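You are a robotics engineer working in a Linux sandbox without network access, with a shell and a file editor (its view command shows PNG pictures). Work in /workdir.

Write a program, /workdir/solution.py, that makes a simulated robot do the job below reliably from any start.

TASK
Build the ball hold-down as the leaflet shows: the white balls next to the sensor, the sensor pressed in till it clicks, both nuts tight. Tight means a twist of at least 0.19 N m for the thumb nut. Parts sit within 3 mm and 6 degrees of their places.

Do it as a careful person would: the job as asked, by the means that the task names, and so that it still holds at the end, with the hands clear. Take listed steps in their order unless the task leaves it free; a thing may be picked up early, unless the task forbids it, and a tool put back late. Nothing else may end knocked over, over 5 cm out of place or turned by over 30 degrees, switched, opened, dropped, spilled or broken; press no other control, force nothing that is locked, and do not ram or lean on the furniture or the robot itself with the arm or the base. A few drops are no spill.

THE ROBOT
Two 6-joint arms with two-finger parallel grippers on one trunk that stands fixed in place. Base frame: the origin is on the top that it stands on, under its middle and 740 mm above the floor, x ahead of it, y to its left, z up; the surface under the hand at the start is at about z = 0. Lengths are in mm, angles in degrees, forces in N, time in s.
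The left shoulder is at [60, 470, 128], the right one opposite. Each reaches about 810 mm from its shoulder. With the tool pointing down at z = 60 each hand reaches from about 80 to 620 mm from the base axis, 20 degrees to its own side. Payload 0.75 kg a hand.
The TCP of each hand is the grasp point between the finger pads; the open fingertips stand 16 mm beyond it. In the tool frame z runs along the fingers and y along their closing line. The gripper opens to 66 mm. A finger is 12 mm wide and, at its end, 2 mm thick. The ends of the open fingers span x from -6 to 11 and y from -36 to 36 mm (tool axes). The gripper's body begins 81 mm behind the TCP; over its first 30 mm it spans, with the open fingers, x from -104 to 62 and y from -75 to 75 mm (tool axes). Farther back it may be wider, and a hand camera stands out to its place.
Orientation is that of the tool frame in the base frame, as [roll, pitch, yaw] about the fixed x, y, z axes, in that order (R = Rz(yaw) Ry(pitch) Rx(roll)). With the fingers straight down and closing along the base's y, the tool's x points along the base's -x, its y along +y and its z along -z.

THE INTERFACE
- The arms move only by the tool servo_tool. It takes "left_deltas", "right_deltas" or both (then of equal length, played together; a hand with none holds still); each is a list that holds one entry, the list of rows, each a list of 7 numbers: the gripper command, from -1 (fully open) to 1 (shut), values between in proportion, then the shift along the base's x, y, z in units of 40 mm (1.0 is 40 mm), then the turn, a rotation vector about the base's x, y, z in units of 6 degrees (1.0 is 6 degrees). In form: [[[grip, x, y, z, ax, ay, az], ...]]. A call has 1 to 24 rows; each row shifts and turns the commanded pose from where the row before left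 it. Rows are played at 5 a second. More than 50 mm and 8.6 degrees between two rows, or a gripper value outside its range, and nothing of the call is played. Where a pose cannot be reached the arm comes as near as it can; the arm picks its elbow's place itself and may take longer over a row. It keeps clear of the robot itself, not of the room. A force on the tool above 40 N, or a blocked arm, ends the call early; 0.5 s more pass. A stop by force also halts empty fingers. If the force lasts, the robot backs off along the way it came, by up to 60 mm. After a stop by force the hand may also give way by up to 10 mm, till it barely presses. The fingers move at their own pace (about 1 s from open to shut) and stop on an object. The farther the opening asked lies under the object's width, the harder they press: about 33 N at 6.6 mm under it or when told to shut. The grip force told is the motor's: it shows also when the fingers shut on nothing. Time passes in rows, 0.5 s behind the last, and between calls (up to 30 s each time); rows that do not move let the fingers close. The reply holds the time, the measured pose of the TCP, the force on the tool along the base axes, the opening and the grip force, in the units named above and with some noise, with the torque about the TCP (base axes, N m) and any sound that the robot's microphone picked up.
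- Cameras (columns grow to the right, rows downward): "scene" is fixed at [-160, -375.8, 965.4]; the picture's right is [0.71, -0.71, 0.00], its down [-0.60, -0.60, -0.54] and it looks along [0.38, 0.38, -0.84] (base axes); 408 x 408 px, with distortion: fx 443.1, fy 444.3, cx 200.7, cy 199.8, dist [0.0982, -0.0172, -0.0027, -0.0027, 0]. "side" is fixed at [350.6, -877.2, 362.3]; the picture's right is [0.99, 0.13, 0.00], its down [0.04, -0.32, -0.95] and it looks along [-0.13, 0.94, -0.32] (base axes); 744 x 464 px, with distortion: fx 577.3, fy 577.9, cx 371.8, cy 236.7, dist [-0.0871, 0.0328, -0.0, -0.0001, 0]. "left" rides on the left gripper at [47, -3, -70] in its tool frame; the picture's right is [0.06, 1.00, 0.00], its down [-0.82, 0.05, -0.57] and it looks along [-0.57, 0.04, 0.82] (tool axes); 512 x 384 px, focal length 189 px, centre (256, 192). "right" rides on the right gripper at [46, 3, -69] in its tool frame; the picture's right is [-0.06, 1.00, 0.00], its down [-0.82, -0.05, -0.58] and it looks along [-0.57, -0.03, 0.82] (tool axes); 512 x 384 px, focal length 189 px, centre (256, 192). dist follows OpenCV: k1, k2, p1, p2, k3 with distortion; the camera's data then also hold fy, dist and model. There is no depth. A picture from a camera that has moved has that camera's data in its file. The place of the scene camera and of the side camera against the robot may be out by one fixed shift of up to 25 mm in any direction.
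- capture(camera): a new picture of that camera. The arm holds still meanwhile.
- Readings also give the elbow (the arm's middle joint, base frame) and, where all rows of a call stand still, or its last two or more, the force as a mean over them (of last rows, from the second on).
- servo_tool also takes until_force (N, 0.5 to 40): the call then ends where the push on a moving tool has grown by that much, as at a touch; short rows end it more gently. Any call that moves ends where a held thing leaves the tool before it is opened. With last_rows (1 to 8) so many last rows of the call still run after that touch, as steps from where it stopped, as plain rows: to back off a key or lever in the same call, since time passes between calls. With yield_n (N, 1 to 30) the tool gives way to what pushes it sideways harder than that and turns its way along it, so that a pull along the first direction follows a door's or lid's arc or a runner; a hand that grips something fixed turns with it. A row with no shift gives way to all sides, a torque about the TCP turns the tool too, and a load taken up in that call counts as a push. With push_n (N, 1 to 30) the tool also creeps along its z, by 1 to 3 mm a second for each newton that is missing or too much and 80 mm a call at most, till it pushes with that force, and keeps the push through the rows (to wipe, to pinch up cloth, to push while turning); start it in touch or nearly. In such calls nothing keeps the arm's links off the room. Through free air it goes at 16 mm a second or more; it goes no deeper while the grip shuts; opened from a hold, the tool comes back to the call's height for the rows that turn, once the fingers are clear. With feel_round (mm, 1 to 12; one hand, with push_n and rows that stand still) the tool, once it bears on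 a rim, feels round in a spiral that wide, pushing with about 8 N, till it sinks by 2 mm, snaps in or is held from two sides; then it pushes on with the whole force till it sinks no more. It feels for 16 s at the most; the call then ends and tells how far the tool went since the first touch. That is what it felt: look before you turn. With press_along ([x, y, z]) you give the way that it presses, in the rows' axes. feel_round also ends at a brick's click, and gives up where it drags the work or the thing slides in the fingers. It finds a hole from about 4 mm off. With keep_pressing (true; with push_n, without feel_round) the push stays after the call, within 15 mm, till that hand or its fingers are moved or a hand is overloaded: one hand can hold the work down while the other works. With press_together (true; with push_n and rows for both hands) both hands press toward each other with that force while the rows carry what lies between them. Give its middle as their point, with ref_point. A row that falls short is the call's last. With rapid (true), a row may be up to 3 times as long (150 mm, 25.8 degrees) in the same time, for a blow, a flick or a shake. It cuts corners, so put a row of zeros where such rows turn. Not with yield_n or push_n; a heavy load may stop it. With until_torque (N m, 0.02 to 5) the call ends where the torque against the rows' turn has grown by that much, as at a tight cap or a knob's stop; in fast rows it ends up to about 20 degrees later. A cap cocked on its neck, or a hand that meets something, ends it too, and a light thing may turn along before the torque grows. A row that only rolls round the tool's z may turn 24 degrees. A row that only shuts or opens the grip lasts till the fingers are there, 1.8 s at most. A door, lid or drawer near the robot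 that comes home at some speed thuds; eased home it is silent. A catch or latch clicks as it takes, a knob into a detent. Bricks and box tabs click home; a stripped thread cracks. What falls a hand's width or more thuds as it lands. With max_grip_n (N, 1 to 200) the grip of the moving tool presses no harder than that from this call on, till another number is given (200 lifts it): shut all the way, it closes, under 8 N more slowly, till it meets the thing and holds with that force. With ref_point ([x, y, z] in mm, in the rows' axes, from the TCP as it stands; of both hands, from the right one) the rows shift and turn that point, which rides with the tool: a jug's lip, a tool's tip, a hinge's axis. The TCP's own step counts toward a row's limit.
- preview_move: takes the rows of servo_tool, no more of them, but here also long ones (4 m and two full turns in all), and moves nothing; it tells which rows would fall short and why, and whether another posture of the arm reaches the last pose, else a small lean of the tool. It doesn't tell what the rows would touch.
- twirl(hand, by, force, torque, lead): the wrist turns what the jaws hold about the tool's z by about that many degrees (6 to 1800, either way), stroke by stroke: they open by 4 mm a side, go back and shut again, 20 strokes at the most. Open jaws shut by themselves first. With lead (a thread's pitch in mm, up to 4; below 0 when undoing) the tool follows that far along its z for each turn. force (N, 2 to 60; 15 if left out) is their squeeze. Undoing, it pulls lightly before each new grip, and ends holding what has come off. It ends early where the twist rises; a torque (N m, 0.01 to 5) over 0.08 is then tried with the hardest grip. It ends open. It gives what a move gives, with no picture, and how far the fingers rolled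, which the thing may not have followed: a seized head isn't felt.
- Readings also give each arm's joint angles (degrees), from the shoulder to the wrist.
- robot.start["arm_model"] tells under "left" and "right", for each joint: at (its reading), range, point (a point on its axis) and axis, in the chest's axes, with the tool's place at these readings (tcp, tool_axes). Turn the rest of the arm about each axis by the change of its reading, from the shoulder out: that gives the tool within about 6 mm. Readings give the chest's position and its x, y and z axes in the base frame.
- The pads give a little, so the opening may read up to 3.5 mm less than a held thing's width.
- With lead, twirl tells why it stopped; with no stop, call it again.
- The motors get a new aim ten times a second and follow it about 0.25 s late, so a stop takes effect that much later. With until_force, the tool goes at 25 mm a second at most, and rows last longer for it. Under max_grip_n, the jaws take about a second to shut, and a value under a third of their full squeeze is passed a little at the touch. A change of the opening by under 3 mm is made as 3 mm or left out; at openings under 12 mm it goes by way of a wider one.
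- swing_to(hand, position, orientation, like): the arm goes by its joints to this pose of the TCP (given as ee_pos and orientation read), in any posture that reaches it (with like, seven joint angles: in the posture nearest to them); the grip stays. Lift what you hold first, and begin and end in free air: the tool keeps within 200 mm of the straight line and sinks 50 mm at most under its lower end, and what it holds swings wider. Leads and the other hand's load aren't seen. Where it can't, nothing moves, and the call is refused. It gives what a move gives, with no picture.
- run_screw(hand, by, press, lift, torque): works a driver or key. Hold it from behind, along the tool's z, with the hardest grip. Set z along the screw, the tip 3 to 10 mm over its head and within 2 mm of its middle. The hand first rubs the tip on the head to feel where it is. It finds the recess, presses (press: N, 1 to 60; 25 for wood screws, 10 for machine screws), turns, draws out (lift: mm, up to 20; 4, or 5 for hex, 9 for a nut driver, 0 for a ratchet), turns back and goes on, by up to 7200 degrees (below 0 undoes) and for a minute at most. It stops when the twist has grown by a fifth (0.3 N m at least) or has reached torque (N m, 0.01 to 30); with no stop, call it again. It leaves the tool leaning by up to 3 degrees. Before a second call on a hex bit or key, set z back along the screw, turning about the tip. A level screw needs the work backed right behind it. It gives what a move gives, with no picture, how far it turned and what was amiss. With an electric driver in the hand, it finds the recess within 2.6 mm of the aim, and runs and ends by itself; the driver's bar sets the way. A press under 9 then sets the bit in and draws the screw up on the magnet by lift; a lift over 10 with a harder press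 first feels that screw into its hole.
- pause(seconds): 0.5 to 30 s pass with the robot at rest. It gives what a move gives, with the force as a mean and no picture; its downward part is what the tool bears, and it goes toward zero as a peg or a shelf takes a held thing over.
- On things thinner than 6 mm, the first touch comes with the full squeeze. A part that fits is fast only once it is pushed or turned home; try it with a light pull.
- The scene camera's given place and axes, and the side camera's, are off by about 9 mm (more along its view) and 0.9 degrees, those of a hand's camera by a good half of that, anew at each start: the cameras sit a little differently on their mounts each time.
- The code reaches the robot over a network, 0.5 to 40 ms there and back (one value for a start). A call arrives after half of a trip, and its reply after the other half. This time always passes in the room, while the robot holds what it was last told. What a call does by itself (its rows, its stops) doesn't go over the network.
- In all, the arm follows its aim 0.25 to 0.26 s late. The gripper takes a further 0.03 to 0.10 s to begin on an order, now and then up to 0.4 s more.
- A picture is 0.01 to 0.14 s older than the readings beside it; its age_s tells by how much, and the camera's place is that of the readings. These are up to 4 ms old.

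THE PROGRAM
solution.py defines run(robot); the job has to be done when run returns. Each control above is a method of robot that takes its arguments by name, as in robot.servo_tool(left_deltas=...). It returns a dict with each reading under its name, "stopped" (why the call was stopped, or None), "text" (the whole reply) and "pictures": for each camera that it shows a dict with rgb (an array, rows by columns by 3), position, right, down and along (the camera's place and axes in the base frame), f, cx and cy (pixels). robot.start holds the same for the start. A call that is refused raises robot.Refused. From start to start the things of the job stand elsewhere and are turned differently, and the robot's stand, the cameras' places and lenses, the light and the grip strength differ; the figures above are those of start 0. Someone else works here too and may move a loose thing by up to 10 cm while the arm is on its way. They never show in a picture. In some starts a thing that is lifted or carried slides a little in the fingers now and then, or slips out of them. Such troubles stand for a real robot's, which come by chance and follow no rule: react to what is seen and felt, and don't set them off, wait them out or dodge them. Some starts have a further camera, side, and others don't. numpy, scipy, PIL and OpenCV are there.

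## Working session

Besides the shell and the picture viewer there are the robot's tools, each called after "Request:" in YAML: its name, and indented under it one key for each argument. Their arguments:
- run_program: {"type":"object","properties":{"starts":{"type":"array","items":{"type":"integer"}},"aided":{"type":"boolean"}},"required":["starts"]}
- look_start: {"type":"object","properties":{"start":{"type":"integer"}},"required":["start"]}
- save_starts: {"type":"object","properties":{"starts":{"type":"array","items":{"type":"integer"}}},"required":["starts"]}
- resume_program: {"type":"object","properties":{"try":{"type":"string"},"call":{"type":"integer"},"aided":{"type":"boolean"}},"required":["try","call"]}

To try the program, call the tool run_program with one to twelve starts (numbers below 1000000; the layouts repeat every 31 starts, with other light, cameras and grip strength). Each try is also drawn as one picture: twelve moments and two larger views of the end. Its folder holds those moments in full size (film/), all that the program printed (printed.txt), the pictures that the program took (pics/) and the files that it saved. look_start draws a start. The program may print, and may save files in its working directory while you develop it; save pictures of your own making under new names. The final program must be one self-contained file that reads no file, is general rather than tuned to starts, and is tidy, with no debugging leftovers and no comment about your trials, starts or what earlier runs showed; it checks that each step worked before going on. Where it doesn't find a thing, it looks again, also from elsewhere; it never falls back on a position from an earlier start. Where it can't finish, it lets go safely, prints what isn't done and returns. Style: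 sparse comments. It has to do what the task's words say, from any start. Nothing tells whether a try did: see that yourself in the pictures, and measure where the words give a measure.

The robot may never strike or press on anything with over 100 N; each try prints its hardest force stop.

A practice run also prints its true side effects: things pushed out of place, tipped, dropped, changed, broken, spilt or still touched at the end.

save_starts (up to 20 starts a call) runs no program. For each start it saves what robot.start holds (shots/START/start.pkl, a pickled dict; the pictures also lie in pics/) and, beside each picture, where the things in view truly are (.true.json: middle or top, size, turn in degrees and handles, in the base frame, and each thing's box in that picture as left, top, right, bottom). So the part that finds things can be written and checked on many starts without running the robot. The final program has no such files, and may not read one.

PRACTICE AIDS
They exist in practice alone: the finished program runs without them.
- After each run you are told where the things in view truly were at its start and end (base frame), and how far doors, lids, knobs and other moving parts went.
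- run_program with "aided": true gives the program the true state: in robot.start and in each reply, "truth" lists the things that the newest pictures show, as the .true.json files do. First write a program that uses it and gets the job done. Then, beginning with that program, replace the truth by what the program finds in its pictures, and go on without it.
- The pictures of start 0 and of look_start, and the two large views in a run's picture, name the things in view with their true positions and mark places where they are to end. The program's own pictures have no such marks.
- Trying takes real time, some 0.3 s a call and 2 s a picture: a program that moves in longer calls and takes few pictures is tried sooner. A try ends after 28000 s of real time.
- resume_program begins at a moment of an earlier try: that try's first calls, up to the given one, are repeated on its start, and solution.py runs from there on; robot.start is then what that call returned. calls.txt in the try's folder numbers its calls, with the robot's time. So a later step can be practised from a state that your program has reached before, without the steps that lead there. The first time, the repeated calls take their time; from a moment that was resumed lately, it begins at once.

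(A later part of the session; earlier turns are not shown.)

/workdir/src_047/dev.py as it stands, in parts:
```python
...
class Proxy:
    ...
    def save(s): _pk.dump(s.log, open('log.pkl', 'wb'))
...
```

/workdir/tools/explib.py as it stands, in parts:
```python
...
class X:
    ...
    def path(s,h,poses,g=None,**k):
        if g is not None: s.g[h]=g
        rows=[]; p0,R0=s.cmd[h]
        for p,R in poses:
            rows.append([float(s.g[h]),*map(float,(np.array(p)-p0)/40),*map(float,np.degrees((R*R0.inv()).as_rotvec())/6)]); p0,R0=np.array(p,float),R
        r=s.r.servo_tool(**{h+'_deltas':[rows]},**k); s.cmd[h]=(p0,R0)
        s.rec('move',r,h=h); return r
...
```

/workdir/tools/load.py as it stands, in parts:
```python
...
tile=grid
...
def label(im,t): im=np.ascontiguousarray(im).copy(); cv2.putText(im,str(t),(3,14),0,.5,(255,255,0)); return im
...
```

Request:
run_program:
  starts: [186,188,189,190,191,192,207,209,213,214,215,216]

```text
start 186: the program ran to its end; ended at 963 s after 626 calls; force stops 0; side effects: none; picture: runs/048_start186/film.png
truly, at the start (base frame, mm): ball carrier middle [332.0, 40.0, 31.0], turned -90.0 degrees; ball cup middle [237.0, 53.0, 11.0], turned -2.0 degrees; ball cup middle [425.0, 87.0, 11.0], turned -97.0 degrees; ball cup middle [131.0, 79.0, 11.0], turned -92.0 degrees; ball cup middle [95.0, 288.0, 11.0], turned -65.0 degrees; ball cup middle [395.0, 256.0, 11.0], turned 5.0 degrees; ball cup middle [189.0, 254.0, 11.0], turned -124.0 degrees; steel ball middle [266.0, -180.0, 25.0], turned -56.0 degrees; steel ball middle [140.0, -167.0, 13.0], turned -153.0 degrees; steel ball middle [300.0, -245.0, 22.0], turned -84.0 degrees; steel ball middle [178.0, -213.0, 13.0],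 turned 92.0 degrees; nylon ball middle [265.0, -134.0, 25.0], turned -29.0 degrees; nylon ball middle [251.0, -251.0, 22.0], turned -84.0 degrees; ball cover middle [373.0, 412.0, 14.0], turned -35.0 degrees; thumb nut middle [397.0, -177.0, 7.0], turned -144.0 degrees; thumb nut middle [401.0, -284.0, 7.0], turned 128.0 degrees
truly, at the end (base frame, mm): ball carrier middle [325.0, 40.0, 31.0], turned -89.0 degrees; ball cup middle [297.0, 59.0, 25.0], turned -51.0 degrees; ball cup middle [296.0, 113.0, 25.0], turned -75.0 degrees; ball cup middle [351.0, 60.0, 25.0], turned -104.0 degrees; ball cup middle [353.0, 6.0, 25.0], turned 65.0 degrees; ball cup middle [298.0, 5.0, 25.0], turned -24.0 degrees; ball cup middle [350.0, 114.0, 25.0], turned -114.0 degrees; steel ball middle [351.0, 60.0, 23.0], turned -92.0 degrees; steel ball middle [297.0, 59.0, 23.0], turned 166.0 degrees; steel ball middle [296.0, 113.0, 23.0], turned -7.0 degrees; steel ball middle [350.0, 114.0, 23.0], turned 135.0 degrees; nylon ball middle [298.0, 5.0, 23.0], turned 12.0 degrees; nylon ball middle [353.0, 6.0, 23.0], turned -72.0 degrees; ball cover middle [324.0, 59.0, 53.0], turned -89.0 degrees; thumb nut middle [322.0, 154.0, 52.0], turned -106.0 degrees; thumb nut middle [326.0, -34.0, 52.0], turned 29.0 degrees
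the cup is not where it was seen
the sensor clicked home
the right arm was stopped on its way
a nut took a twist of 0.33 N m
a nut took a twist of 0.27 N m
all steps gone through

start 188: the program ran to its end; ended at 870 s after 554 calls; force stops 0; side effects: none; picture: runs/048_start188/film.png
truly, at the start (base frame, mm): ball carrier middle [275.0, 21.0, 31.0], turned 90.0 degrees; ball cup middle [110.0, 206.0, 11.0], turned -2.0 degrees; ball cup middle [328.0, 275.0, 11.0], turned -156.0 degrees; ball cup middle [135.0, 338.0, 11.0], turned 71.0 degrees; ball cup middle [267.0, 351.0, 11.0], turned -36.0 degrees; ball cup middle [174.0, 211.0, 11.0], turned -98.0 degrees; ball cup middle [323.0, 194.0, 11.0], turned 1.0 degrees; steel ball middle [290.0, -270.0, 22.0], turned -90.0 degrees; steel ball middle [395.0, -145.0, 13.0], turned 180.0 degrees; steel ball middle [290.0, -320.0, 22.0], turned -90.0 degrees; steel ball middle [176.0, -167.0, 13.0], turned 118.0 degrees; nylon ball middle [404.0, -83.0, 13.0], turned 69.0 degrees; nylon ball middle [191.0, -399.0, 13.0], turned -126.0 degrees; ball cover middle [488.0, 257.0, 14.0], turned -36.0 degrees; thumb nut middle [419.0, -231.0, 7.0], turned -133.0 degrees; thumb nut middle [367.0, -223.0, 7.0], turned -13.0 degrees
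truly, at the end (base frame, mm): ball carrier middle [270.0, 26.0, 31.0], turned 90.0 degrees; ball cup middle [244.0, -48.0, 25.0], turned -1.0 degrees; ball cup middle [244.0, 6.0, 25.0], turned 165.0 degrees; ball cup middle [298.0, -48.0, 25.0], turned -178.0 degrees; ball cup middle [297.0, 60.0, 25.0], turned -67.0 degrees; ball cup middle [243.0, 60.0, 25.0], turned 144.0 degrees; ball cup middle [298.0, 7.0, 25.0], turned 39.0 degrees; steel ball middle [244.0, 6.0, 23.0], turned -107.0 degrees; steel ball middle [244.0, -48.0, 23.0], turned -176.0 degrees; steel ball middle [298.0, -48.0, 23.0], turned -69.0 degrees; steel ball middle [298.0, 7.0, 23.0], turned 71.0 degrees; nylon ball middle [297.0, 60.0, 23.0], turned -26.0 degrees; nylon ball middle [243.0, 60.0, 23.0], turned -79.0 degrees; ball cover middle [270.0, 7.0, 53.0], turned 91.0 degrees; thumb nut middle [270.0, 100.0, 52.0], turned -81.0 degrees; thumb nut middle [271.0, -88.0, 52.0], turned -104.0 degrees
the sensor clicked home
a nut took a twist of 0.28 N m
a nut took a twist of 0.32 N m
all steps gone through

start 189: the program ran to its end; ended at 910 s after 582 calls; force stops 0; side effects: none; picture: runs/048_start189/film.png
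truly, at the start (base frame, mm): ball carrier middle [334.0, 28.0, 31.0], turned -85.0 degrees; ball cup middle [497.0, 269.0, 11.0], turned -42.0 degrees; ball cup middle [212.0, 9.0, 11.0], turned 37.0 degrees; ball cup middle [196.0, 366.0, 11.0], turned -130.0 degrees; ball cup middle [181.0, 81.0, 11.0], turned -45.0 degrees; ball cup middle [226.0, 264.0, 11.0], turned -20.0 degrees; ball cup middle [288.0, 352.0, 11.0], turned 146.0 degrees; steel ball middle [295.0, -260.0, 25.0], turned -178.0 degrees; steel ball middle [183.0, -111.0, 13.0], turned 3.0 degrees; steel ball middle [283.0, -440.0, 13.0], turned -124.0 degrees; steel ball middle [241.0, -273.0, 22.0], turned -89.0 degrees; nylon ball middle [290.0, -221.0, 22.0], turned -89.0 degrees; nylon ball middle [149.0, -309.0, 13.0], turned -36.0 degrees; ball cover middle [382.0, 290.0, 14.0], turned -89.0 degrees; thumb nut middle [377.0, -200.0, 7.0], turned 38.0 degrees; thumb nut middle [412.0, -308.0, 7.0], turned -152.0 degrees
truly, at the end (base frame, mm): ball carrier middle [331.0, 28.0, 31.0], turned -86.0 degrees; ball cup middle [360.0, -4.0, 25.0], turned 97.0 degrees; ball cup middle [306.0, -9.0, 25.0], turned 65.0 degrees; ball cup middle [352.0, 104.0, 25.0], turned 63.0 degrees; ball cup middle [298.0, 100.0, 25.0], turned -65.0 degrees; ball cup middle [302.0, 45.0, 25.0], turned -49.0 degrees; ball cup middle [356.0, 50.0, 25.0], turned -6.0 degrees; steel ball middle [356.0, 50.0, 23.0], turned 119.0 degrees; steel ball middle [302.0, 45.0, 23.0], turned 23.0 degrees; steel ball middle [352.0, 104.0, 23.0], turned -40.0 degrees; steel ball middle [298.0, 100.0, 23.0], turned -49.0 degrees; nylon ball middle [306.0, -9.0, 23.0], turned -36.0 degrees; nylon ball middle [360.0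, -4.0, 23.0], turned -10.0 degrees; ball cover middle [329.0, 48.0, 53.0], turned 94.0 degrees; thumb nut middle [336.0, -46.0, 52.0], turned -17.0 degrees; thumb nut middle [322.0, 141.0, 52.0], turned 85.0 degrees
the sensor clicked home
a nut took a twist of 0.35 N m
a nut took a twist of 0.32 N m
all steps gone through

start 190: the program ran to its end; ended at 938 s after 580 calls; force stops 0; side effects: none; picture: runs/048_start190/film.png
truly, at the start (base frame, mm): ball carrier middle [310.0, -5.0, 31.0], turned -90.0 degrees; ball cup middle [110.0, 75.0, 11.0], turned 82.0 degrees; ball cup middle [405.0, -31.0, 11.0], turned -62.0 degrees; ball cup middle [211.0, 46.0, 11.0], turned -22.0 degrees; ball cup middle [140.0, 289.0, 11.0], turned -66.0 degrees; ball cup middle [169.0, 368.0, 11.0], turned -18.0 degrees; ball cup middle [274.0, 468.0, 11.0], turned 97.0 degrees; steel ball middle [267.0, -265.0, 25.0], turned 122.0 degrees; steel ball middle [253.0, -185.0, 13.0], turned -94.0 degrees; steel ball middle [276.0, -353.0, 25.0], turned -1.0 degrees; steel ball middle [242.0, -314.0, 22.0], turned -69.0 degrees; nylon ball middle [417.0, -88.0, 13.0], turned -11.0 degrees; nylon ball middle [141.0, -287.0, 13.0], turned 162.0 degrees; ball cover middle [464.0, 362.0, 14.0], turned -89.0 degrees; thumb nut middle [404.0, -173.0, 7.0], turned -68.0 degrees; thumb nut middle [399.0, -246.0, 7.0], turned 32.0 degrees
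truly, at the end (base frame, mm): ball carrier middle [303.0, -7.0, 31.0], turned -92.0 degrees; ball cup middle [277.0, 14.0, 25.0], turned 122.0 degrees; ball cup middle [329.0, -43.0, 25.0], turned -12.0 degrees; ball cup middle [331.0, 11.0, 25.0], turned 40.0 degrees; ball cup middle [333.0, 65.0, 25.0], turned -68.0 degrees; ball cup middle [275.0, -41.0, 25.0], turned -13.0 degrees; ball cup middle [279.0, 67.0, 25.0], turned -34.0 degrees; steel ball middle [277.0, 14.0, 23.0], turned 127.0 degrees; steel ball middle [331.0, 11.0, 23.0], turned -138.0 degrees; steel ball middle [279.0, 67.0, 23.0], turned 78.0 degrees; steel ball middle [333.0, 65.0, 23.0], turned -50.0 degrees; nylon ball middle [275.0, -41.0, 23.0], turned -7.0 degrees; nylon ball middle [329.0, -43.0, 23.0], turned 46.0 degrees; ball cover middle [304.0, 13.0, 53.0], turned -92.0 degrees; thumb nut middle [300.0, -82.0, 52.0], turned -121.0 degrees; thumb nut middle [307.0, 106.0, 52.0], turned 47.0 degrees
the cup is not where it was seen
the sensor clicked home
a nut took a twist of 0.32 N m
a nut took a twist of 0.31 N m
all steps gone through

start 191: the program ran to its end; ended at 1023 s after 706 calls; force stops 0; side effects: none; picture: runs/048_start191/film.png
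truly, at the start (base frame, mm): ball carrier middle [323.0, -19.0, 31.0], turned 22.0 degrees; ball cup middle [230.0, 301.0, 11.0], turned -72.0 degrees; ball cup middle [106.0, 137.0, 11.0], turned -160.0 degrees; ball cup middle [96.0, 248.0, 11.0], turned 105.0 degrees; ball cup middle [328.0, 167.0, 11.0], turned 84.0 degrees; ball cup middle [188.0, 429.0, 11.0], turned -67.0 degrees; ball cup middle [178.0, 223.0, 11.0], turned -26.0 degrees; steel ball middle [290.0, -270.0, 22.0], turned -90.0 degrees; steel ball middle [84.0, -164.0, 13.0], turned 119.0 degrees; steel ball middle [290.0, -320.0, 22.0], turned -90.0 degrees; steel ball middle [248.0, -276.0, 25.0], turned -4.0 degrees; nylon ball middle [245.0, -147.0, 13.0], turned 72.0 degrees; nylon ball middle [120.0, -302.0, 13.0], turned 133.0 degrees; ball cover middle [461.0, 341.0, 14.0], turned 90.0 degrees; thumb nut middle [451.0, -202.0, 7.0], turned -156.0 degrees; thumb nut middle [385.0, -199.0, 7.0], turned 91.0 degrees
truly, at the end (base frame, mm): ball carrier middle [321.0, -19.0, 31.0], turned 25.0 degrees; ball cup middle [244.0, -26.0, 25.0], turned -11.0 degrees; ball cup middle [341.0, 20.0, 25.0], turned -95.0 degrees; ball cup middle [266.0, -75.0, 25.0], turned -152.0 degrees; ball cup middle [292.0, -3.0, 25.0], turned 76.0 degrees; ball cup middle [364.0, -29.0, 25.0], turned -151.0 degrees; ball cup middle [316.0, -52.0, 25.0], turned -24.0 degrees; steel ball middle [266.0, -75.0, 23.0], turned -151.0 degrees; steel ball middle [316.0, -52.0, 23.0], turned 124.0 degrees; steel ball middle [244.0, -26.0, 23.0], turned -48.0 degrees; steel ball middle [292.0, -3.0, 23.0], turned 58.0 degrees; nylon ball middle [364.0, -29.0, 23.0], turned 28.0 degrees; nylon ball middle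 [341.0, 20.0, 23.0], turned 96.0 degrees; ball cover middle [303.0, -27.0, 53.0], turned 25.0 degrees; thumb nut middle [389.0, 12.0, 52.0], turned -113.0 degrees; thumb nut middle [219.0, -67.0, 52.0], turned 145.0 degrees
the sensor clicked home
the left arm was stopped on its way
the cover is not where it was seen
a nut took a twist of 0.24 N m
a nut took a twist of 0.29 N m
all steps gone through

start 192: the program ran to its end; ended at 918 s after 580 calls; force stops 0; side effects: none; picture: runs/048_start192/film.png
truly, at the start (base frame, mm): ball carrier middle [325.0, -3.0, 31.0], turned -1.0 degrees; ball cup middle [225.0, 317.0, 11.0], turned 27.0 degrees; ball cup middle [169.0, 203.0, 11.0], turned -132.0 degrees; ball cup middle [288.0, 123.0, 11.0], turned -163.0 degrees; ball cup middle [127.0, 51.0, 11.0], turned -37.0 degrees; ball cup middle [52.0, 199.0, 11.0], turned 136.0 degrees; ball cup middle [349.0, 268.0, 11.0], turned -28.0 degrees; steel ball middle [294.0, -297.0, 22.0], turned -92.0 degrees; steel ball middle [216.0, -102.0, 13.0], turned -21.0 degrees; steel ball middle [292.0, -347.0, 22.0], turned -92.0 degrees; steel ball middle [244.0, -295.0, 22.0], turned -92.0 degrees; nylon ball middle [87.0, -287.0, 13.0], turned -34.0 degrees; ball cover middle [506.0, 381.0, 14.0], turned 121.0 degrees; thumb nut middle [421.0, -219.0, 7.0], turned -119.0 degrees; thumb nut middle [483.0, -267.0, 7.0], turned 33.0 degrees; card sensor middle [380.0, -356.0, 13.0], turned -48.0 degrees
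truly, at the end (base frame, mm): ball carrier middle [323.0, -5.0, 31.0], turned -3.0 degrees; ball cup middle [360.0, 20.0, 25.0], turned 55.0 degrees; ball cup middle [249.0, -28.0, 25.0], turned -126.0 degrees; ball cup middle [357.0, -34.0, 25.0], turned -144.0 degrees; ball cup middle [303.0, -31.0, 25.0], turned -87.0 degrees; ball cup middle [306.0, 23.0, 25.0], turned 152.0 degrees; ball cup middle [251.0, 26.0, 25.0], turned -130.0 degrees; steel ball middle [251.0, 26.0, 23.0], turned -129.0 degrees; steel ball middle [303.0, -31.0, 23.0], turned -47.0 degrees; steel ball middle [306.0, 23.0, 23.0], turned -54.0 degrees; steel ball middle [249.0, -28.0, 23.0], turned 26.0 degrees; nylon ball middle [357.0, -34.0, 23.0], turned 2.0 degrees; nylon ball middle [360.0, 20.0, 23.0], turned -61.0 degrees; ball cover middle [304.0, -4.0, 53.0], turned 177.0 degrees; thumb nut middle [210.0, 1.0, 52.0], turned -79.0 degrees; thumb nut middle [398.0, -9.0, 52.0], turned 39.0 degrees
the cup is not where it was seen
the sensor clicked home
a nut took a twist of 0.26 N m
a nut took a twist of 0.26 N m
all steps gone through

start 207: the program ran to its end; ended at 907 s after 605 calls; force stops 0; side effects: none; picture: runs/048_start207/film.png
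truly, at the start (base frame, mm): ball carrier middle [337.0, -8.0, 31.0], turned 52.0 degrees; ball cup middle [117.0, 9.0, 11.0], turned 164.0 degrees; ball cup middle [420.0, 173.0, 11.0], turned 26.0 degrees; ball cup middle [120.0, 202.0, 11.0], turned -162.0 degrees; ball cup middle [118.0, 319.0, 11.0], turned 139.0 degrees; ball cup middle [255.0, 391.0, 11.0], turned -88.0 degrees; ball cup middle [263.0, 285.0, 11.0], turned 153.0 degrees; steel ball middle [183.0, -256.0, 22.0], turned -69.0 degrees; steel ball middle [118.0, -227.0, 22.0], turned -69.0 degrees; steel ball middle [297.0, -354.0, 13.0], turned 86.0 degrees; steel ball middle [136.0, -274.0, 22.0], turned -69.0 degrees; nylon ball middle [177.0, -215.0, 25.0], turned -145.0 degrees; nylon ball middle [268.0, -302.0, 13.0], turned -64.0 degrees; ball cover middle [562.0, 315.0, 14.0], turned -3.0 degrees; thumb nut middle [332.0, -177.0, 7.0], turned 93.0 degrees; thumb nut middle [350.0, -281.0, 7.0], turned 62.0 degrees
truly, at the end (base frame, mm): ball carrier middle [332.0, -3.0, 31.0], turned 55.0 degrees; ball cup middle [299.0, -3.0, 25.0], turned -143.0 degrees; ball cup middle [268.0, -48.0, 25.0], turned -41.0 degrees; ball cup middle [330.0, 40.0, 25.0], turned 153.0 degrees; ball cup middle [312.0, -79.0, 25.0], turned -58.0 degrees; ball cup middle [343.0, -35.0, 25.0], turned -74.0 degrees; ball cup middle [374.0, 9.0, 25.0], turned 136.0 degrees; steel ball middle [312.0, -79.0, 23.0], turned -126.0 degrees; steel ball middle [343.0, -35.0, 23.0], turned -104.0 degrees; steel ball middle [299.0, -3.0, 23.0], turned -170.0 degrees; steel ball middle [268.0, -48.0, 23.0], turned -17.0 degrees; nylon ball middle [330.0, 40.0, 23.0], turned -130.0 degrees; nylon ball middle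 [374.0, 9.0, 23.0], turned -19.0 degrees; ball cover middle [321.0, -19.0, 53.0], turned -125.0 degrees; thumb nut middle [375.0, 58.0, 52.0], turned 84.0 degrees; thumb nut middle [267.0, -96.0, 52.0], turned 73.0 degrees
the white ball is not where it was seen
the white ball is not where it was seen
the sensor clicked home
a nut took a twist of 0.27 N m
a nut took a twist of 0.28 N m
all steps gone through

start 209: the program ran to its end; ended at 926 s after 629 calls; force stops 0; side effects: none; picture: runs/048_start209/film.png
truly, at the start (base frame, mm): ball carrier middle [298.0, 10.0, 31.0], turned -82.0 degrees; ball cup middle [435.0, -77.0, 11.0], turned 135.0 degrees; ball cup middle [282.0, 307.0, 11.0], turned -95.0 degrees; ball cup middle [309.0, 209.0, 11.0], turned 114.0 degrees; ball cup middle [116.0, 59.0, 11.0], turned 23.0 degrees; ball cup middle [162.0, 138.0, 11.0], turned -11.0 degrees; ball cup middle [163.0, 343.0, 11.0], turned 42.0 degrees; steel ball middle [336.0, -304.0, 13.0], turned 7.0 degrees; steel ball middle [174.0, -83.0, 13.0], turned 9.0 degrees; steel ball middle [285.0, -337.0, 25.0], turned 31.0 degrees; steel ball middle [153.0, -253.0, 13.0], turned -101.0 degrees; nylon ball middle [271.0, -162.0, 13.0], turned 6.0 degrees; nylon ball middle [135.0, -364.0, 13.0], turned -63.0 degrees; ball cover middle [481.0, 298.0, 14.0], turned 175.0 degrees; thumb nut middle [400.0, -181.0, 7.0], turned 93.0 degrees; thumb nut middle [448.0, -305.0, 7.0], turned 162.0 degrees
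truly, at the end (base frame, mm): ball carrier middle [289.0, 5.0, 31.0], turned -84.0 degrees; ball cup middle [266.0, -32.0, 25.0], turned 103.0 degrees; ball cup middle [309.0, 81.0, 25.0], turned -116.0 degrees; ball cup middle [314.0, 28.0, 25.0], turned 110.0 degrees; ball cup middle [320.0, -26.0, 25.0], turned 51.0 degrees; ball cup middle [261.0, 22.0, 25.0], turned -114.0 degrees; ball cup middle [255.0, 76.0, 25.0], turned -30.0 degrees; steel ball middle [309.0, 81.0, 23.0], turned 61.0 degrees; steel ball middle [261.0, 22.0, 23.0], turned -32.0 degrees; steel ball middle [314.0, 28.0, 23.0], turned 47.0 degrees; steel ball middle [255.0, 76.0, 23.0], turned -115.0 degrees; nylon ball middle [320.0, -26.0, 23.0], turned -17.0 degrees; nylon ball middle [266.0, -32.0, 23.0], turned -20.0 degrees; ball cover middle [287.0, 25.0, 53.0], turned 96.0 degrees; thumb nut middle [297.0, -69.0, 52.0], turned 42.0 degrees; thumb nut middle [278.0, 118.0, 52.0], turned -175.0 degrees
the sensor clicked home
a nut took a twist of 0.24 N m
a nut took a twist of 0.27 N m
all steps gone through

start 213: the program ran to its end; ended at 874 s after 568 calls; force stops 0; side effects: none; picture: runs/048_start213/film.png
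truly, at the start (base frame, mm): ball carrier middle [310.0, 68.0, 31.0], turned 83.0 degrees; ball cup middle [232.0, 345.0, 11.0], turned -177.0 degrees; ball cup middle [175.0, 77.0, 11.0], turned 10.0 degrees; ball cup middle [340.0, 261.0, 11.0], turned -28.0 degrees; ball cup middle [93.0, 100.0, 11.0], turned -20.0 degrees; ball cup middle [451.0, 197.0, 11.0], turned -103.0 degrees; ball cup middle [171.0, 237.0, 11.0], turned 11.0 degrees; steel ball middle [413.0, -165.0, 13.0], turned -165.0 degrees; steel ball middle [90.0, -116.0, 13.0], turned -176.0 degrees; steel ball middle [160.0, -234.0, 13.0], turned 163.0 degrees; steel ball middle [235.0, -233.0, 25.0], turned 14.0 degrees; nylon ball middle [366.0, -112.0, 13.0], turned -81.0 degrees; nylon ball middle [214.0, -357.0, 13.0], turned -53.0 degrees; ball cover middle [369.0, 485.0, 14.0], turned 43.0 degrees; thumb nut middle [229.0, -98.0, 7.0], turned 41.0 degrees; thumb nut middle [435.0, -104.0, 7.0], turned -25.0 degrees
truly, at the end (base frame, mm): ball carrier middle [311.0, 67.0, 31.0], turned 80.0 degrees; ball cup middle [281.0, 52.0, 25.0], turned 159.0 degrees; ball cup middle [343.0, 96.0, 25.0], turned 7.0 degrees; ball cup middle [334.0, 43.0, 25.0], turned -10.0 degrees; ball cup middle [325.0, -10.0, 25.0], turned -121.0 degrees; ball cup middle [290.0, 105.0, 25.0], turned -156.0 degrees; ball cup middle [271.0, -1.0, 25.0], turned -11.0 degrees; steel ball middle [334.0, 43.0, 23.0], turned 173.0 degrees; steel ball middle [281.0, 52.0, 23.0], turned -161.0 degrees; steel ball middle [325.0, -10.0, 23.0], turned -177.0 degrees; steel ball middle [271.0, -1.0, 23.0], turned 76.0 degrees; nylon ball middle [290.0, 105.0, 23.0], turned -80.0 degrees; nylon ball middle [343.0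, 96.0, 23.0], turned -33.0 degrees; ball cover middle [307.0, 48.0, 53.0], turned -100.0 degrees; thumb nut middle [292.0, -45.0, 52.0], turned 0.0 degrees; thumb nut middle [323.0, 140.0, 52.0], turned -8.0 degrees
the sensor clicked home
a nut took a twist of 0.31 N m
a nut took a twist of 0.29 N m
all steps gone through

start 214: the program ran to its end; ended at 953 s after 610 calls; force stops 0; side effects: none; picture: runs/048_start214/film.png
truly, at the start (base frame, mm): ball carrier middle [297.0, 49.0, 31.0], turned -120.0 degrees; ball cup middle [356.0, 405.0, 11.0], turned -12.0 degrees; ball cup middle [101.0, 140.0, 11.0], turned 133.0 degrees; ball cup middle [190.0, 383.0, 11.0], turned -25.0 degrees; ball cup middle [274.0, 314.0, 11.0], turned -138.0 degrees; ball cup middle [200.0, 241.0, 11.0], turned -29.0 degrees; ball cup middle [127.0, 215.0, 11.0], turned 129.0 degrees; steel ball middle [231.0, -189.0, 22.0], turned -89.0 degrees; steel ball middle [136.0, 51.0, 13.0], turned -132.0 degrees; steel ball middle [232.0, -239.0, 22.0], turned -89.0 degrees; steel ball middle [22.0, -182.0, 13.0], turned 180.0 degrees; nylon ball middle [255.0, -128.0, 25.0], turned -101.0 degrees; nylon ball middle [173.0, -213.0, 25.0], turned -102.0 degrees; ball cover middle [466.0, 381.0, 14.0], turned 106.0 degrees; thumb nut middle [321.0, -161.0, 7.0], turned -120.0 degrees; thumb nut middle [310.0, -218.0, 7.0], turned 23.0 degrees
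truly, at the end (base frame, mm): ball carrier middle [294.0, 51.0, 31.0], turned -120.0 degrees; ball cup middle [327.0, 54.0, 25.0], turned -51.0 degrees; ball cup middle [308.0, 128.0, 25.0], turned -166.0 degrees; ball cup middle [300.0, 8.0, 25.0], turned 34.0 degrees; ball cup middle [280.0, 82.0, 25.0], turned -158.0 degrees; ball cup middle [253.0, 35.0, 25.0], turned -119.0 degrees; ball cup middle [355.0, 101.0, 25.0], turned 118.0 degrees; steel ball middle [327.0, 54.0, 23.0], turned -84.0 degrees; steel ball middle [280.0, 82.0, 23.0], turned -111.0 degrees; steel ball middle [308.0, 128.0, 23.0], turned -33.0 degrees; steel ball middle [355.0, 101.0, 23.0], turned 140.0 degrees; nylon ball middle [300.0, 8.0, 23.0], turned -122.0 degrees; nylon ball middle [253.0, 35.0, 23.0], turned -82.0 degrees; ball cover middle [305.0, 68.0, 53.0], turned 60.0 degrees; thumb nut middle [256.0, -13.0, 52.0], turned -141.0 degrees; thumb nut middle [352.0, 149.0, 52.0], turned 73.0 degrees
the sensor clicked home
the cover is not where it was seen
the cover is not where it was seen
a nut took a twist of 0.29 N m
a nut took a twist of 0.27 N m
all steps gone through

start 215: the program ran to its end; ended at 958 s after 599 calls; force stops 0; side effects: none; picture: runs/048_start215/film.png
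truly, at the start (base frame, mm): ball carrier middle [298.0, 12.0, 31.0], turned -69.0 degrees; ball cup middle [94.0, 75.0, 11.0], turned -105.0 degrees; ball cup middle [117.0, -96.0, 11.0], turned 33.0 degrees; ball cup middle [236.0, 200.0, 11.0], turned -109.0 degrees; ball cup middle [212.0, 424.0, 11.0], turned -54.0 degrees; ball cup middle [540.0, 135.0, 11.0], turned -130.0 degrees; ball cup middle [447.0, 110.0, 11.0], turned -42.0 degrees; steel ball middle [290.0, -270.0, 22.0], turned -90.0 degrees; steel ball middle [178.0, -158.0, 13.0], turned 85.0 degrees; steel ball middle [296.0, -334.0, 25.0], turned 148.0 degrees; steel ball middle [126.0, -256.0, 13.0], turned -11.0 degrees; nylon ball middle [422.0, -111.0, 13.0], turned -97.0 degrees; nylon ball middle [174.0, -232.0, 13.0], turned -177.0 degrees; ball cover middle [390.0, 271.0, 14.0], turned -87.0 degrees; thumb nut middle [394.0, -208.0, 7.0], turned 150.0 degrees; thumb nut middle [433.0, -334.0, 7.0], turned -120.0 degrees
truly, at the end (base frame, mm): ball carrier middle [299.0, 11.0, 31.0], turned -69.0 degrees; ball cup middle [299.0, 89.0, 25.0], turned 165.0 degrees; ball cup middle [336.0, -11.0, 25.0], turned 43.0 degrees; ball cup middle [318.0, 39.0, 25.0], turned -111.0 degrees; ball cup middle [267.0, 19.0, 25.0], turned -34.0 degrees; ball cup middle [540.0, 135.0, 11.0], turned -130.0 degrees; ball cup middle [142.0, 242.0, 11.0], turned 76.0 degrees; steel ball middle [290.0, -270.0, 22.0], turned -90.0 degrees; steel ball middle [178.0, -158.0, 13.0], turned 85.0 degrees; steel ball middle [296.0, -334.0, 25.0], turned 148.0 degrees; steel ball middle [126.0, -256.0, 13.0], turned -11.0 degrees; nylon ball middle [422.0, -111.0, 13.0], turned -97.0 degrees; nylon ball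 middle [174.0, -232.0, 13.0], turned -177.0 degrees; ball cover middle [390.0, 271.0, 14.0], turned -87.0 degrees; thumb nut middle [394.0, -208.0, 7.0], turned 150.0 degrees; thumb nut middle [433.0, -334.0, 7.0], turned -120.0 degrees
the cup does not go in
the left arm was stopped on its way
the cup does not go in
the cup does not go in
the cup does not go in
the cup does not go in
the cup does not go in
the cup does not go in
the cup does not go in
the cup does not go in
the cup does not go in
the cup does not go in
gave up on the cup
not done: the cups, the steel balls, the white balls, the sensor, pressing the sensor home, the cover, the nuts, tightening the nuts

start 216: the program ran to its end; ended at 933 s after 630 calls; force stops 0; side effects: none; picture: runs/048_start216/film.png
truly, at the start (base frame, mm): ball carrier middle [293.0, 60.0, 31.0], turned 108.0 degrees; ball cup middle [476.0, 282.0, 11.0], turned -177.0 degrees; ball cup middle [121.0, -74.0, 11.0], turned -16.0 degrees; ball cup middle [250.0, 308.0, 11.0], turned 32.0 degrees; ball cup middle [439.0, 132.0, 11.0], turned 12.0 degrees; ball cup middle [160.0, 72.0, 11.0], turned 69.0 degrees; ball cup middle [235.0, 405.0, 11.0], turned 42.0 degrees; steel ball middle [283.0, -298.0, 25.0], turned -83.0 degrees; steel ball middle [216.0, -199.0, 25.0], turned -100.0 degrees; steel ball middle [266.0, -344.0, 25.0], turned -169.0 degrees; steel ball middle [42.0, -192.0, 13.0], turned -123.0 degrees; nylon ball middle [263.0, -166.0, 13.0], turned 154.0 degrees; nylon ball middle [188.0, -407.0, 13.0], turned -90.0 degrees; ball cover middle [395.0, 437.0, 14.0], turned -11.0 degrees; thumb nut middle [441.0, -209.0, 7.0], turned -9.0 degrees; thumb nut middle [345.0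, -156.0, 7.0], turned -2.0 degrees
truly, at the end (base frame, mm): ball carrier middle [292.0, 61.0, 31.0], turned 108.0 degrees; ball cup middle [256.0, 85.0, 25.0], turned 48.0 degrees; ball cup middle [289.0, -17.0, 25.0], turned 34.0 degrees; ball cup middle [307.0, 102.0, 25.0], turned 12.0 degrees; ball cup middle [323.0, 50.0, 25.0], turned 62.0 degrees; ball cup middle [273.0, 34.0, 25.0], turned 73.0 degrees; ball cup middle [340.0, -1.0, 25.0], turned 123.0 degrees; steel ball middle [273.0, 34.0, 23.0], turned -86.0 degrees; steel ball middle [323.0, 50.0, 23.0], turned -75.0 degrees; steel ball middle [340.0, -1.0, 23.0], turned -152.0 degrees; steel ball middle [289.0, -17.0, 23.0], turned -103.0 degrees; nylon ball middle [256.0, 85.0, 23.0], turned 156.0 degrees; nylon ball middle [307.0, 102.0, 23.0], turned -32.0 degrees; ball cover middle [298.0, 42.0, 53.0], turned -72.0 degrees; thumb nut middle [269.0, 132.0, 52.0], turned 11.0 degrees; thumb nut middle [327.0, -47.0, 52.0], turned -4.0 degrees
the sensor is not where it was seen
the sensor clicked home
a nut took a twist of 0.34 N m
a nut took a twist of 0.35 N m
all steps gone through
```

```bash
cd /workdir; ls runs/048_start215 runs/048_start215/film; ls runs/048_start215/pics | wc -l; sed -n 150,200p runs/048_start215/calls.txt | cut -c1-260
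```

```text
runs/048_start215:
calls.txt
film
film.png
pics
printed.txt
solution.py

runs/048_start215/film:
00_0s.png
01_37s.png
02_67s.png
03_107s.png
04_177s.png
05_224s.png
06_316s.png
07_393s.png
08_551s.png
09_755s.png
10_838s.png
11_958s.png
322
150 238.1 s preview_move
151 241.5 s servo_tool
152 241.5 s capture
153 242.1 s preview_move
154 243.4 s servo_tool
155 244.5 s servo_tool
156 245.9 s servo_tool
157 247.4 s servo_tool
158 252.2 s servo_tool
159 253.5 s servo_tool
160 253.5 s capture
161 254.9 s servo_tool
162 259.0 s servo_tool
163 260.3 s servo_tool
164 260.3 s capture
165 261.7 s servo_tool
166 265.8 s servo_tool
167 267.1 s servo_tool
168 267.1 s capture
169 268.5 s servo_tool
170 269.5 s servo_tool
171 273.8 s servo_tool
172 275.3 s servo_tool
173 276.0 s servo_tool
174 279.6 s servo_tool
175 280.9 s servo_tool
176 282.4 s servo_tool
177 284.6 s servo_tool
178 286.1 s servo_tool
179 288.6 s servo_tool
180 288.6 s capture
181 290.2 s servo_tool
182 290.2 s capture
183 295.4 s servo_tool
184 295.4 s capture
185 299.2 s servo_tool
186 299.2 s capture
187 302.3 s servo_tool
188 302.3 s capture
189 305.5 s servo_tool
190 305.5 s capture
191 307.0 s servo_tool
192 308.1 s servo_tool
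193 309.7 s servo_tool
194 311.1 s servo_tool
195 312.4 s servo_tool
196 313.3 s servo_tool
197 314.0 s servo_tool
198 315.6 s servo_tool
199 317.3 s servo_tool
200 317.3 s capture
```

View /workdir/runs/048_start215/film.png

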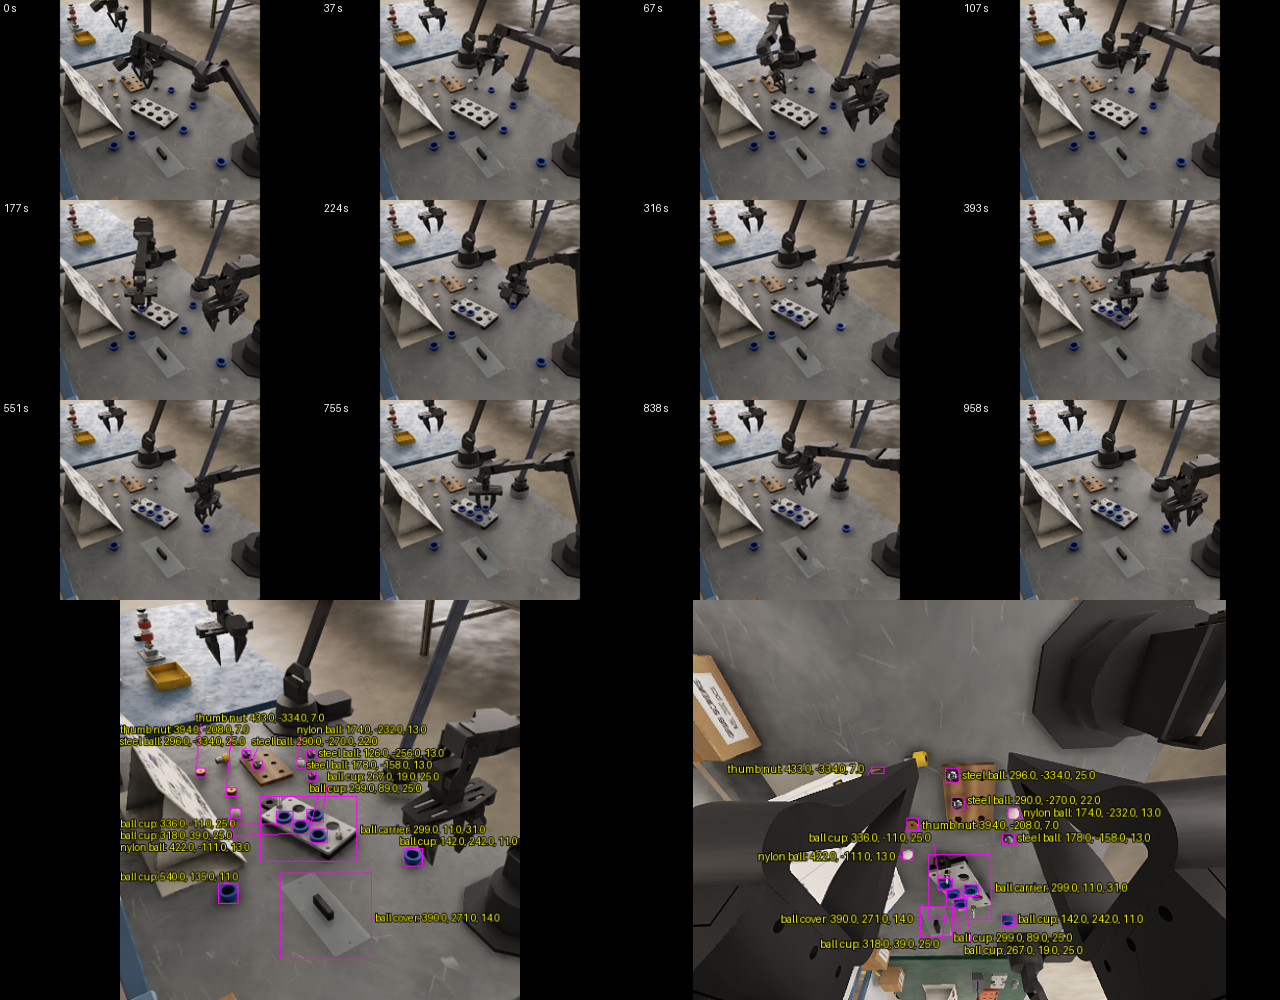

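```bash
cd /workdir; ls runs/048_start215/pics | sed -n 100,140p | tr '\n' ' '; sed -n 1,200p tools/load.py
```

```text
128_right.png 134_right.json 134_right.png 139_left.json 139_left.png 146_left.json 146_left.png 152_left.json 152_left.png 159_left.json 159_left.png 162_left.json 162_left.png 170_left.json 170_left.png 176_left.json 176_left.png 179_left.json 179_left.png 188_left.json 188_left.png 192_left.json 192_left.png 197_left.json 197_left.png 210_left.json 210_left.png 212_left.json 212_left.png 214_left.json 214_left.png 217_left.json 217_left.png 219_left.json 219_left.png 221_left.json 221_left.png 232_left.json 232_left.png 234_left.json 234_left.png from common import *
tile=grid
import time
exec(''.join(open(f).read() for f in sorted(glob.glob('/workdir/src/m[0-9]_*.py'))))
mark=lambda *a,**k:None
dump_state=lambda b:None
np.set_printoptions(suppress=True,linewidth=220,precision=2)
def unpack(r):
    r=dict(r); r['pictures']={k:{**p,'rgb':cv2.imdecode(p['rgb'],1)} for k,p in r.get('pictures',{}).items()}; return r
class R_: pass
def load(d):
    L=pickle.load(open(f'/workdir/runs/{d}/log.pkl','rb')); r=R_(); r.start=unpack(L[0][2]); r.log=L
    r.arms={h:Arm(r,h) for h in('left','right')}; r.views=[a.view_of(r.start['pictures'][h]) for h,a in r.arms.items()]; r.truth={}; n=0
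    for v in r.views: v.moved=np.zeros(6); v.age=0; v.n=0
    for name,k,rep in L:
        if name not in('start','mark'): n+=1
        for t in rep.get('truth') or []: r.truth[(t['name'],tuple(t['centre']))]=t
        if name=='capture':
            if k['camera'] in r.arms:
                a=r.arms[k['camera']]; p=unpack(rep)['pictures'][a.name]; v=a.view_of(p); v.moved=v.reading-(a.q-a.offset); v.age=p['age_s']; v.n=n; v.truth=rep.get('truth'); r.views.append(v)
        elif 'clock' in rep:
            for a in r.arms.values(): a.note(rep)
    r.truth=list(r.truth.values())
    c=[t for t in r.truth if t['name']=='ball carrier']
    if c: c=c[0]; yaw=c['yaw']*DEG; r.carrier=Frame(at(np.array(c['centre'])-19.5*turn(2,yaw)[:,0],26),yaw)
    return r
def runs(p): return sorted((os.path.basename(d) for d in glob.glob(f'/workdir/runs/{p}*')),key=lambda d:(d[:3],int(d.split('start')[1].split('_')[0])))
def calibrated(d):
    f=f'/workdir/v/cal_{d}.pkl'
    if os.path.exists(f): x,fr=pickle.load(open(f,'rb')); r=load(d); [a.recalibrate(y) for a,y in zip(r.arms.values(),x)]; r.found=Frame(*fr)
    else:
        r=load(d); S=[]
        for v in r.views[:24]:
            sc,fr=spot_plate(v); si=fr and plate_sighting(v,fr.facing(r.carrier.yaw))
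            if si: S.append(si)
        r.found,mis=calibrate(list(r.arms.values()),S,r.carrier); print(d,mis.round(1),r.found.origin-r.carrier.origin)
        pickle.dump(([np.r_[a.offset,a.mount[0]-a.drawn_mount[0],log_rot(a.drawn_mount[1].T@a.mount[1])] for a in r.arms.values()],(r.found.origin,r.found.yaw)),open(f,'wb'))
    for v in r.views: v.place()
    return r
def old005():
    L=pickle.load(open('/workdir/runs/005_start0/log.pkl','rb')); r=R_(); r.start=start(0); r.arms={h:Arm(r,h) for h in('left','right')}; V={}; S=[]
    r.carrier=Frame(np.array([332,59.5,26.]),-90*DEG)
    for e in L:
        if e['kind']=='cap' and e['h'] in r.arms:
            a=r.arms[e['h']]; a.note(e['r']); v=V[e['n']]=a.view_of(e['pictures'][e['h']]); sc,fr=spot_plate(v); si=fr and plate_sighting(v,fr.facing(r.carrier.yaw))
            if si: S.append(si)
    r.found,mis=calibrate(list(r.arms.values()),S,r.carrier)
    for v in V.values(): v.place()
    r.V=V; return r
def overlay(v,outl,c,half=45,s=4,img=None):
    u=v.project(c); x0,y0=int(u[0])-half,int(u[1])-half
    im=v.rgb if img is None else np.dstack([np.clip(img,0,255).astype(np.uint8)]*3)
    im=cv2.warpAffine(im,np.array([[s,0,-x0*s],[0,s,-y0*s]],float),(2*half*s,2*half*s),flags=cv2.INTER_CUBIC); im=np.clip(im*1.25,0,255).astype(np.uint8)
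    for o in outl:
        a,b,t,n=hull_walk(o)
        for p in ((o[a]*(1-t)+o[b]*t)-[x0,y0])*s: cv2.circle(im,(int(round(p[0])),int(round(p[1]))),1,(255,0,0),-1)
    return im
def loaded(d):
    """a run with its calibration as the program had it"""
    r=load(d); s=[k['state'] for n,k,_ in r.log if n=='mark' and k['tag']=='state'][0]
    for a,x in zip(r.arms.values(),s['arms']): a.q=a.q-a.offset+x['offset']; a.offset=x['offset']; a.mount=x['mount']
    for v in r.views: v.place()
    r.state=s; r.found=Frame(*s['carrier']); r.V={v.n:v for v in r.views}; return r
def label(im,t): im=np.ascontiguousarray(im).copy(); cv2.putText(im,str(t),(3,14),0,.5,(255,255,0)); return im
def pics(d,crop=None,s=1,gain=1.3,last=None,cols=4,name='a.png'):
    L=pickle.load(open(f'/workdir/runs/{d}/log.pkl','rb')); n=0; ims=[]
    for nm,k,rep in L:
        if nm not in('start','mark'): n+=1
        if nm=='capture':
            im=list(unpack(rep)['pictures'].values())[0]['rgb']
            if crop: im=im[crop[1]:crop[3],crop[0]:crop[2]]
            ims.append((n,cv2.resize(np.clip(im*gain,0,255).astype(np.uint8),None,fx=s,fy=s,interpolation=cv2.INTER_CUBIC)))
    if last is not None: ims=[x for x in ims if x[0] in last] if isinstance(last,(list,tuple,range)) else ims[-last:]
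    save(name,tile([label(i,n) for n,i in ims],cols))
exec(open('/workdir/src/dev.py').read()); log=lambda *a:None; np.set_printoptions(suppress=True,linewidth=220,precision=2)
def state_of(d,i=-1): return [k['state'] for n,k,_ in pickle.load(open(f'/workdir/runs/{d}/log.pkl','rb')) if n=='mark' and 'state' in k][i]
def resumed(d,s=None,n0=None):
    """bench in state s (default: the first in the run); views of the run by call number; marks"""
    L=pickle.load(open(f'/workdir/runs/{d}/log.pkl','rb')); b=load_state(None,s or state_of(d,0)); b.V={}; b.marks=[]; b.replies={}; n=n0 or 0
    for nm,k,rep in L:
        if nm=='mark': b.marks.append(k); continue
        if nm=='start': continue
        n+=1; b.replies[n]=(nm,k,rep)
        if nm=='capture':
            for a in b.arms:
                if a.name==k['camera']: b.V[n]=a.view_of(unpack(rep)['pictures'][a.name]); b.V[n].truth=rep.get('truth')
        elif 'clock' in rep:
            for a in b.arms: a.note(rep)
    return b
def calls(d,lo,hi,b=None,names=()):
    b=b or resumed(d); ms={}
    for m in b.marks: ms.setdefault(m['n'],[]).append(m)
    for n in range(lo,hi+1):
        if n not in b.replies: break
        nm,k,rep=b.replies[n]
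        if nm=='servo_tool':
            h='left' if 'left_deltas' in k else 'right'; a=b.arms[h=='right']; a.note(rep); p,R=a.pose()
            print(n,h[0],len(k[h+'_deltas'][0]),*[f'{x}={y}' for x,y in k.items() if 'deltas' not in x and 'along' not in x],'tips',np.round(p+R@[3,0,16],1),'tilt %.0f'%(np.arccos(-R[2,2])/DEG),'F',rep[h+'_wrist_force'],'w',rep[h+'_gripper_width'],rep.get('heard') or '',rep['stopped'] or '',*[(t['centre'],t['tilt']) for t in rep.get('truth') or [] if any(x in t['name'] for x in names)])
        else: print(n,nm,*k.values())
        for m in [m for m in ms.get(n,[]) if m['tag']!='plate']: print('     ',*[f'{x}={np.round(y,2) if not isinstance(y,(str,dict,bool,np.bool_)) and y is not None else y}' for x,y in m.items() if x not in('state','held','n')])
def show(b,ns,crop=None,s=1,cols=3,gain=1.3):
    ims=[]
    for n in ns:
        if n in b.V:
            im=b.V[n].rgb
            if crop: im=im[crop[1]:crop[3],crop[0]:crop[2]]
            ims.append(label(cv2.resize(np.clip(im*gain,0,255).astype(np.uint8),None,fx=s,fy=s,interpolation=cv2.INTER_CUBIC),n))
    save('a.png',tile(ims,min(cols,len(ims))))
def state_at(d,n): return [k['state'] for nm,k,_ in pickle.load(open(f'/workdir/runs/{d}/log.pkl','rb')) if nm=='mark' and 'state' in k and k['n']<=n][-1]
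truths=lambda *a:''
def verbose():
    global log; log=lambda *a:print('    ',*a)
```

```bash
cd /workdir/tools; python - <<'E'
from load import *
d='/workdir/runs/048_start215/pics/'
fs=sorted(glob.glob(d+'*_left.png'))
fs=[f for f in fs if 170<=int(os.path.basename(f)[:3])<=262][:12]
ims=[label(np.clip(cv2.resize(cv2.imread(f)[100:330,150:370,::-1],None,fx=1.5,fy=1.5,interpolation=cv2.INTER_CUBIC)*1.3,0,255).astype(np.uint8),os.path.basename(f)) for f in fs]
save('a.png',tile(ims,4))
E
```

```text
(no output)
```

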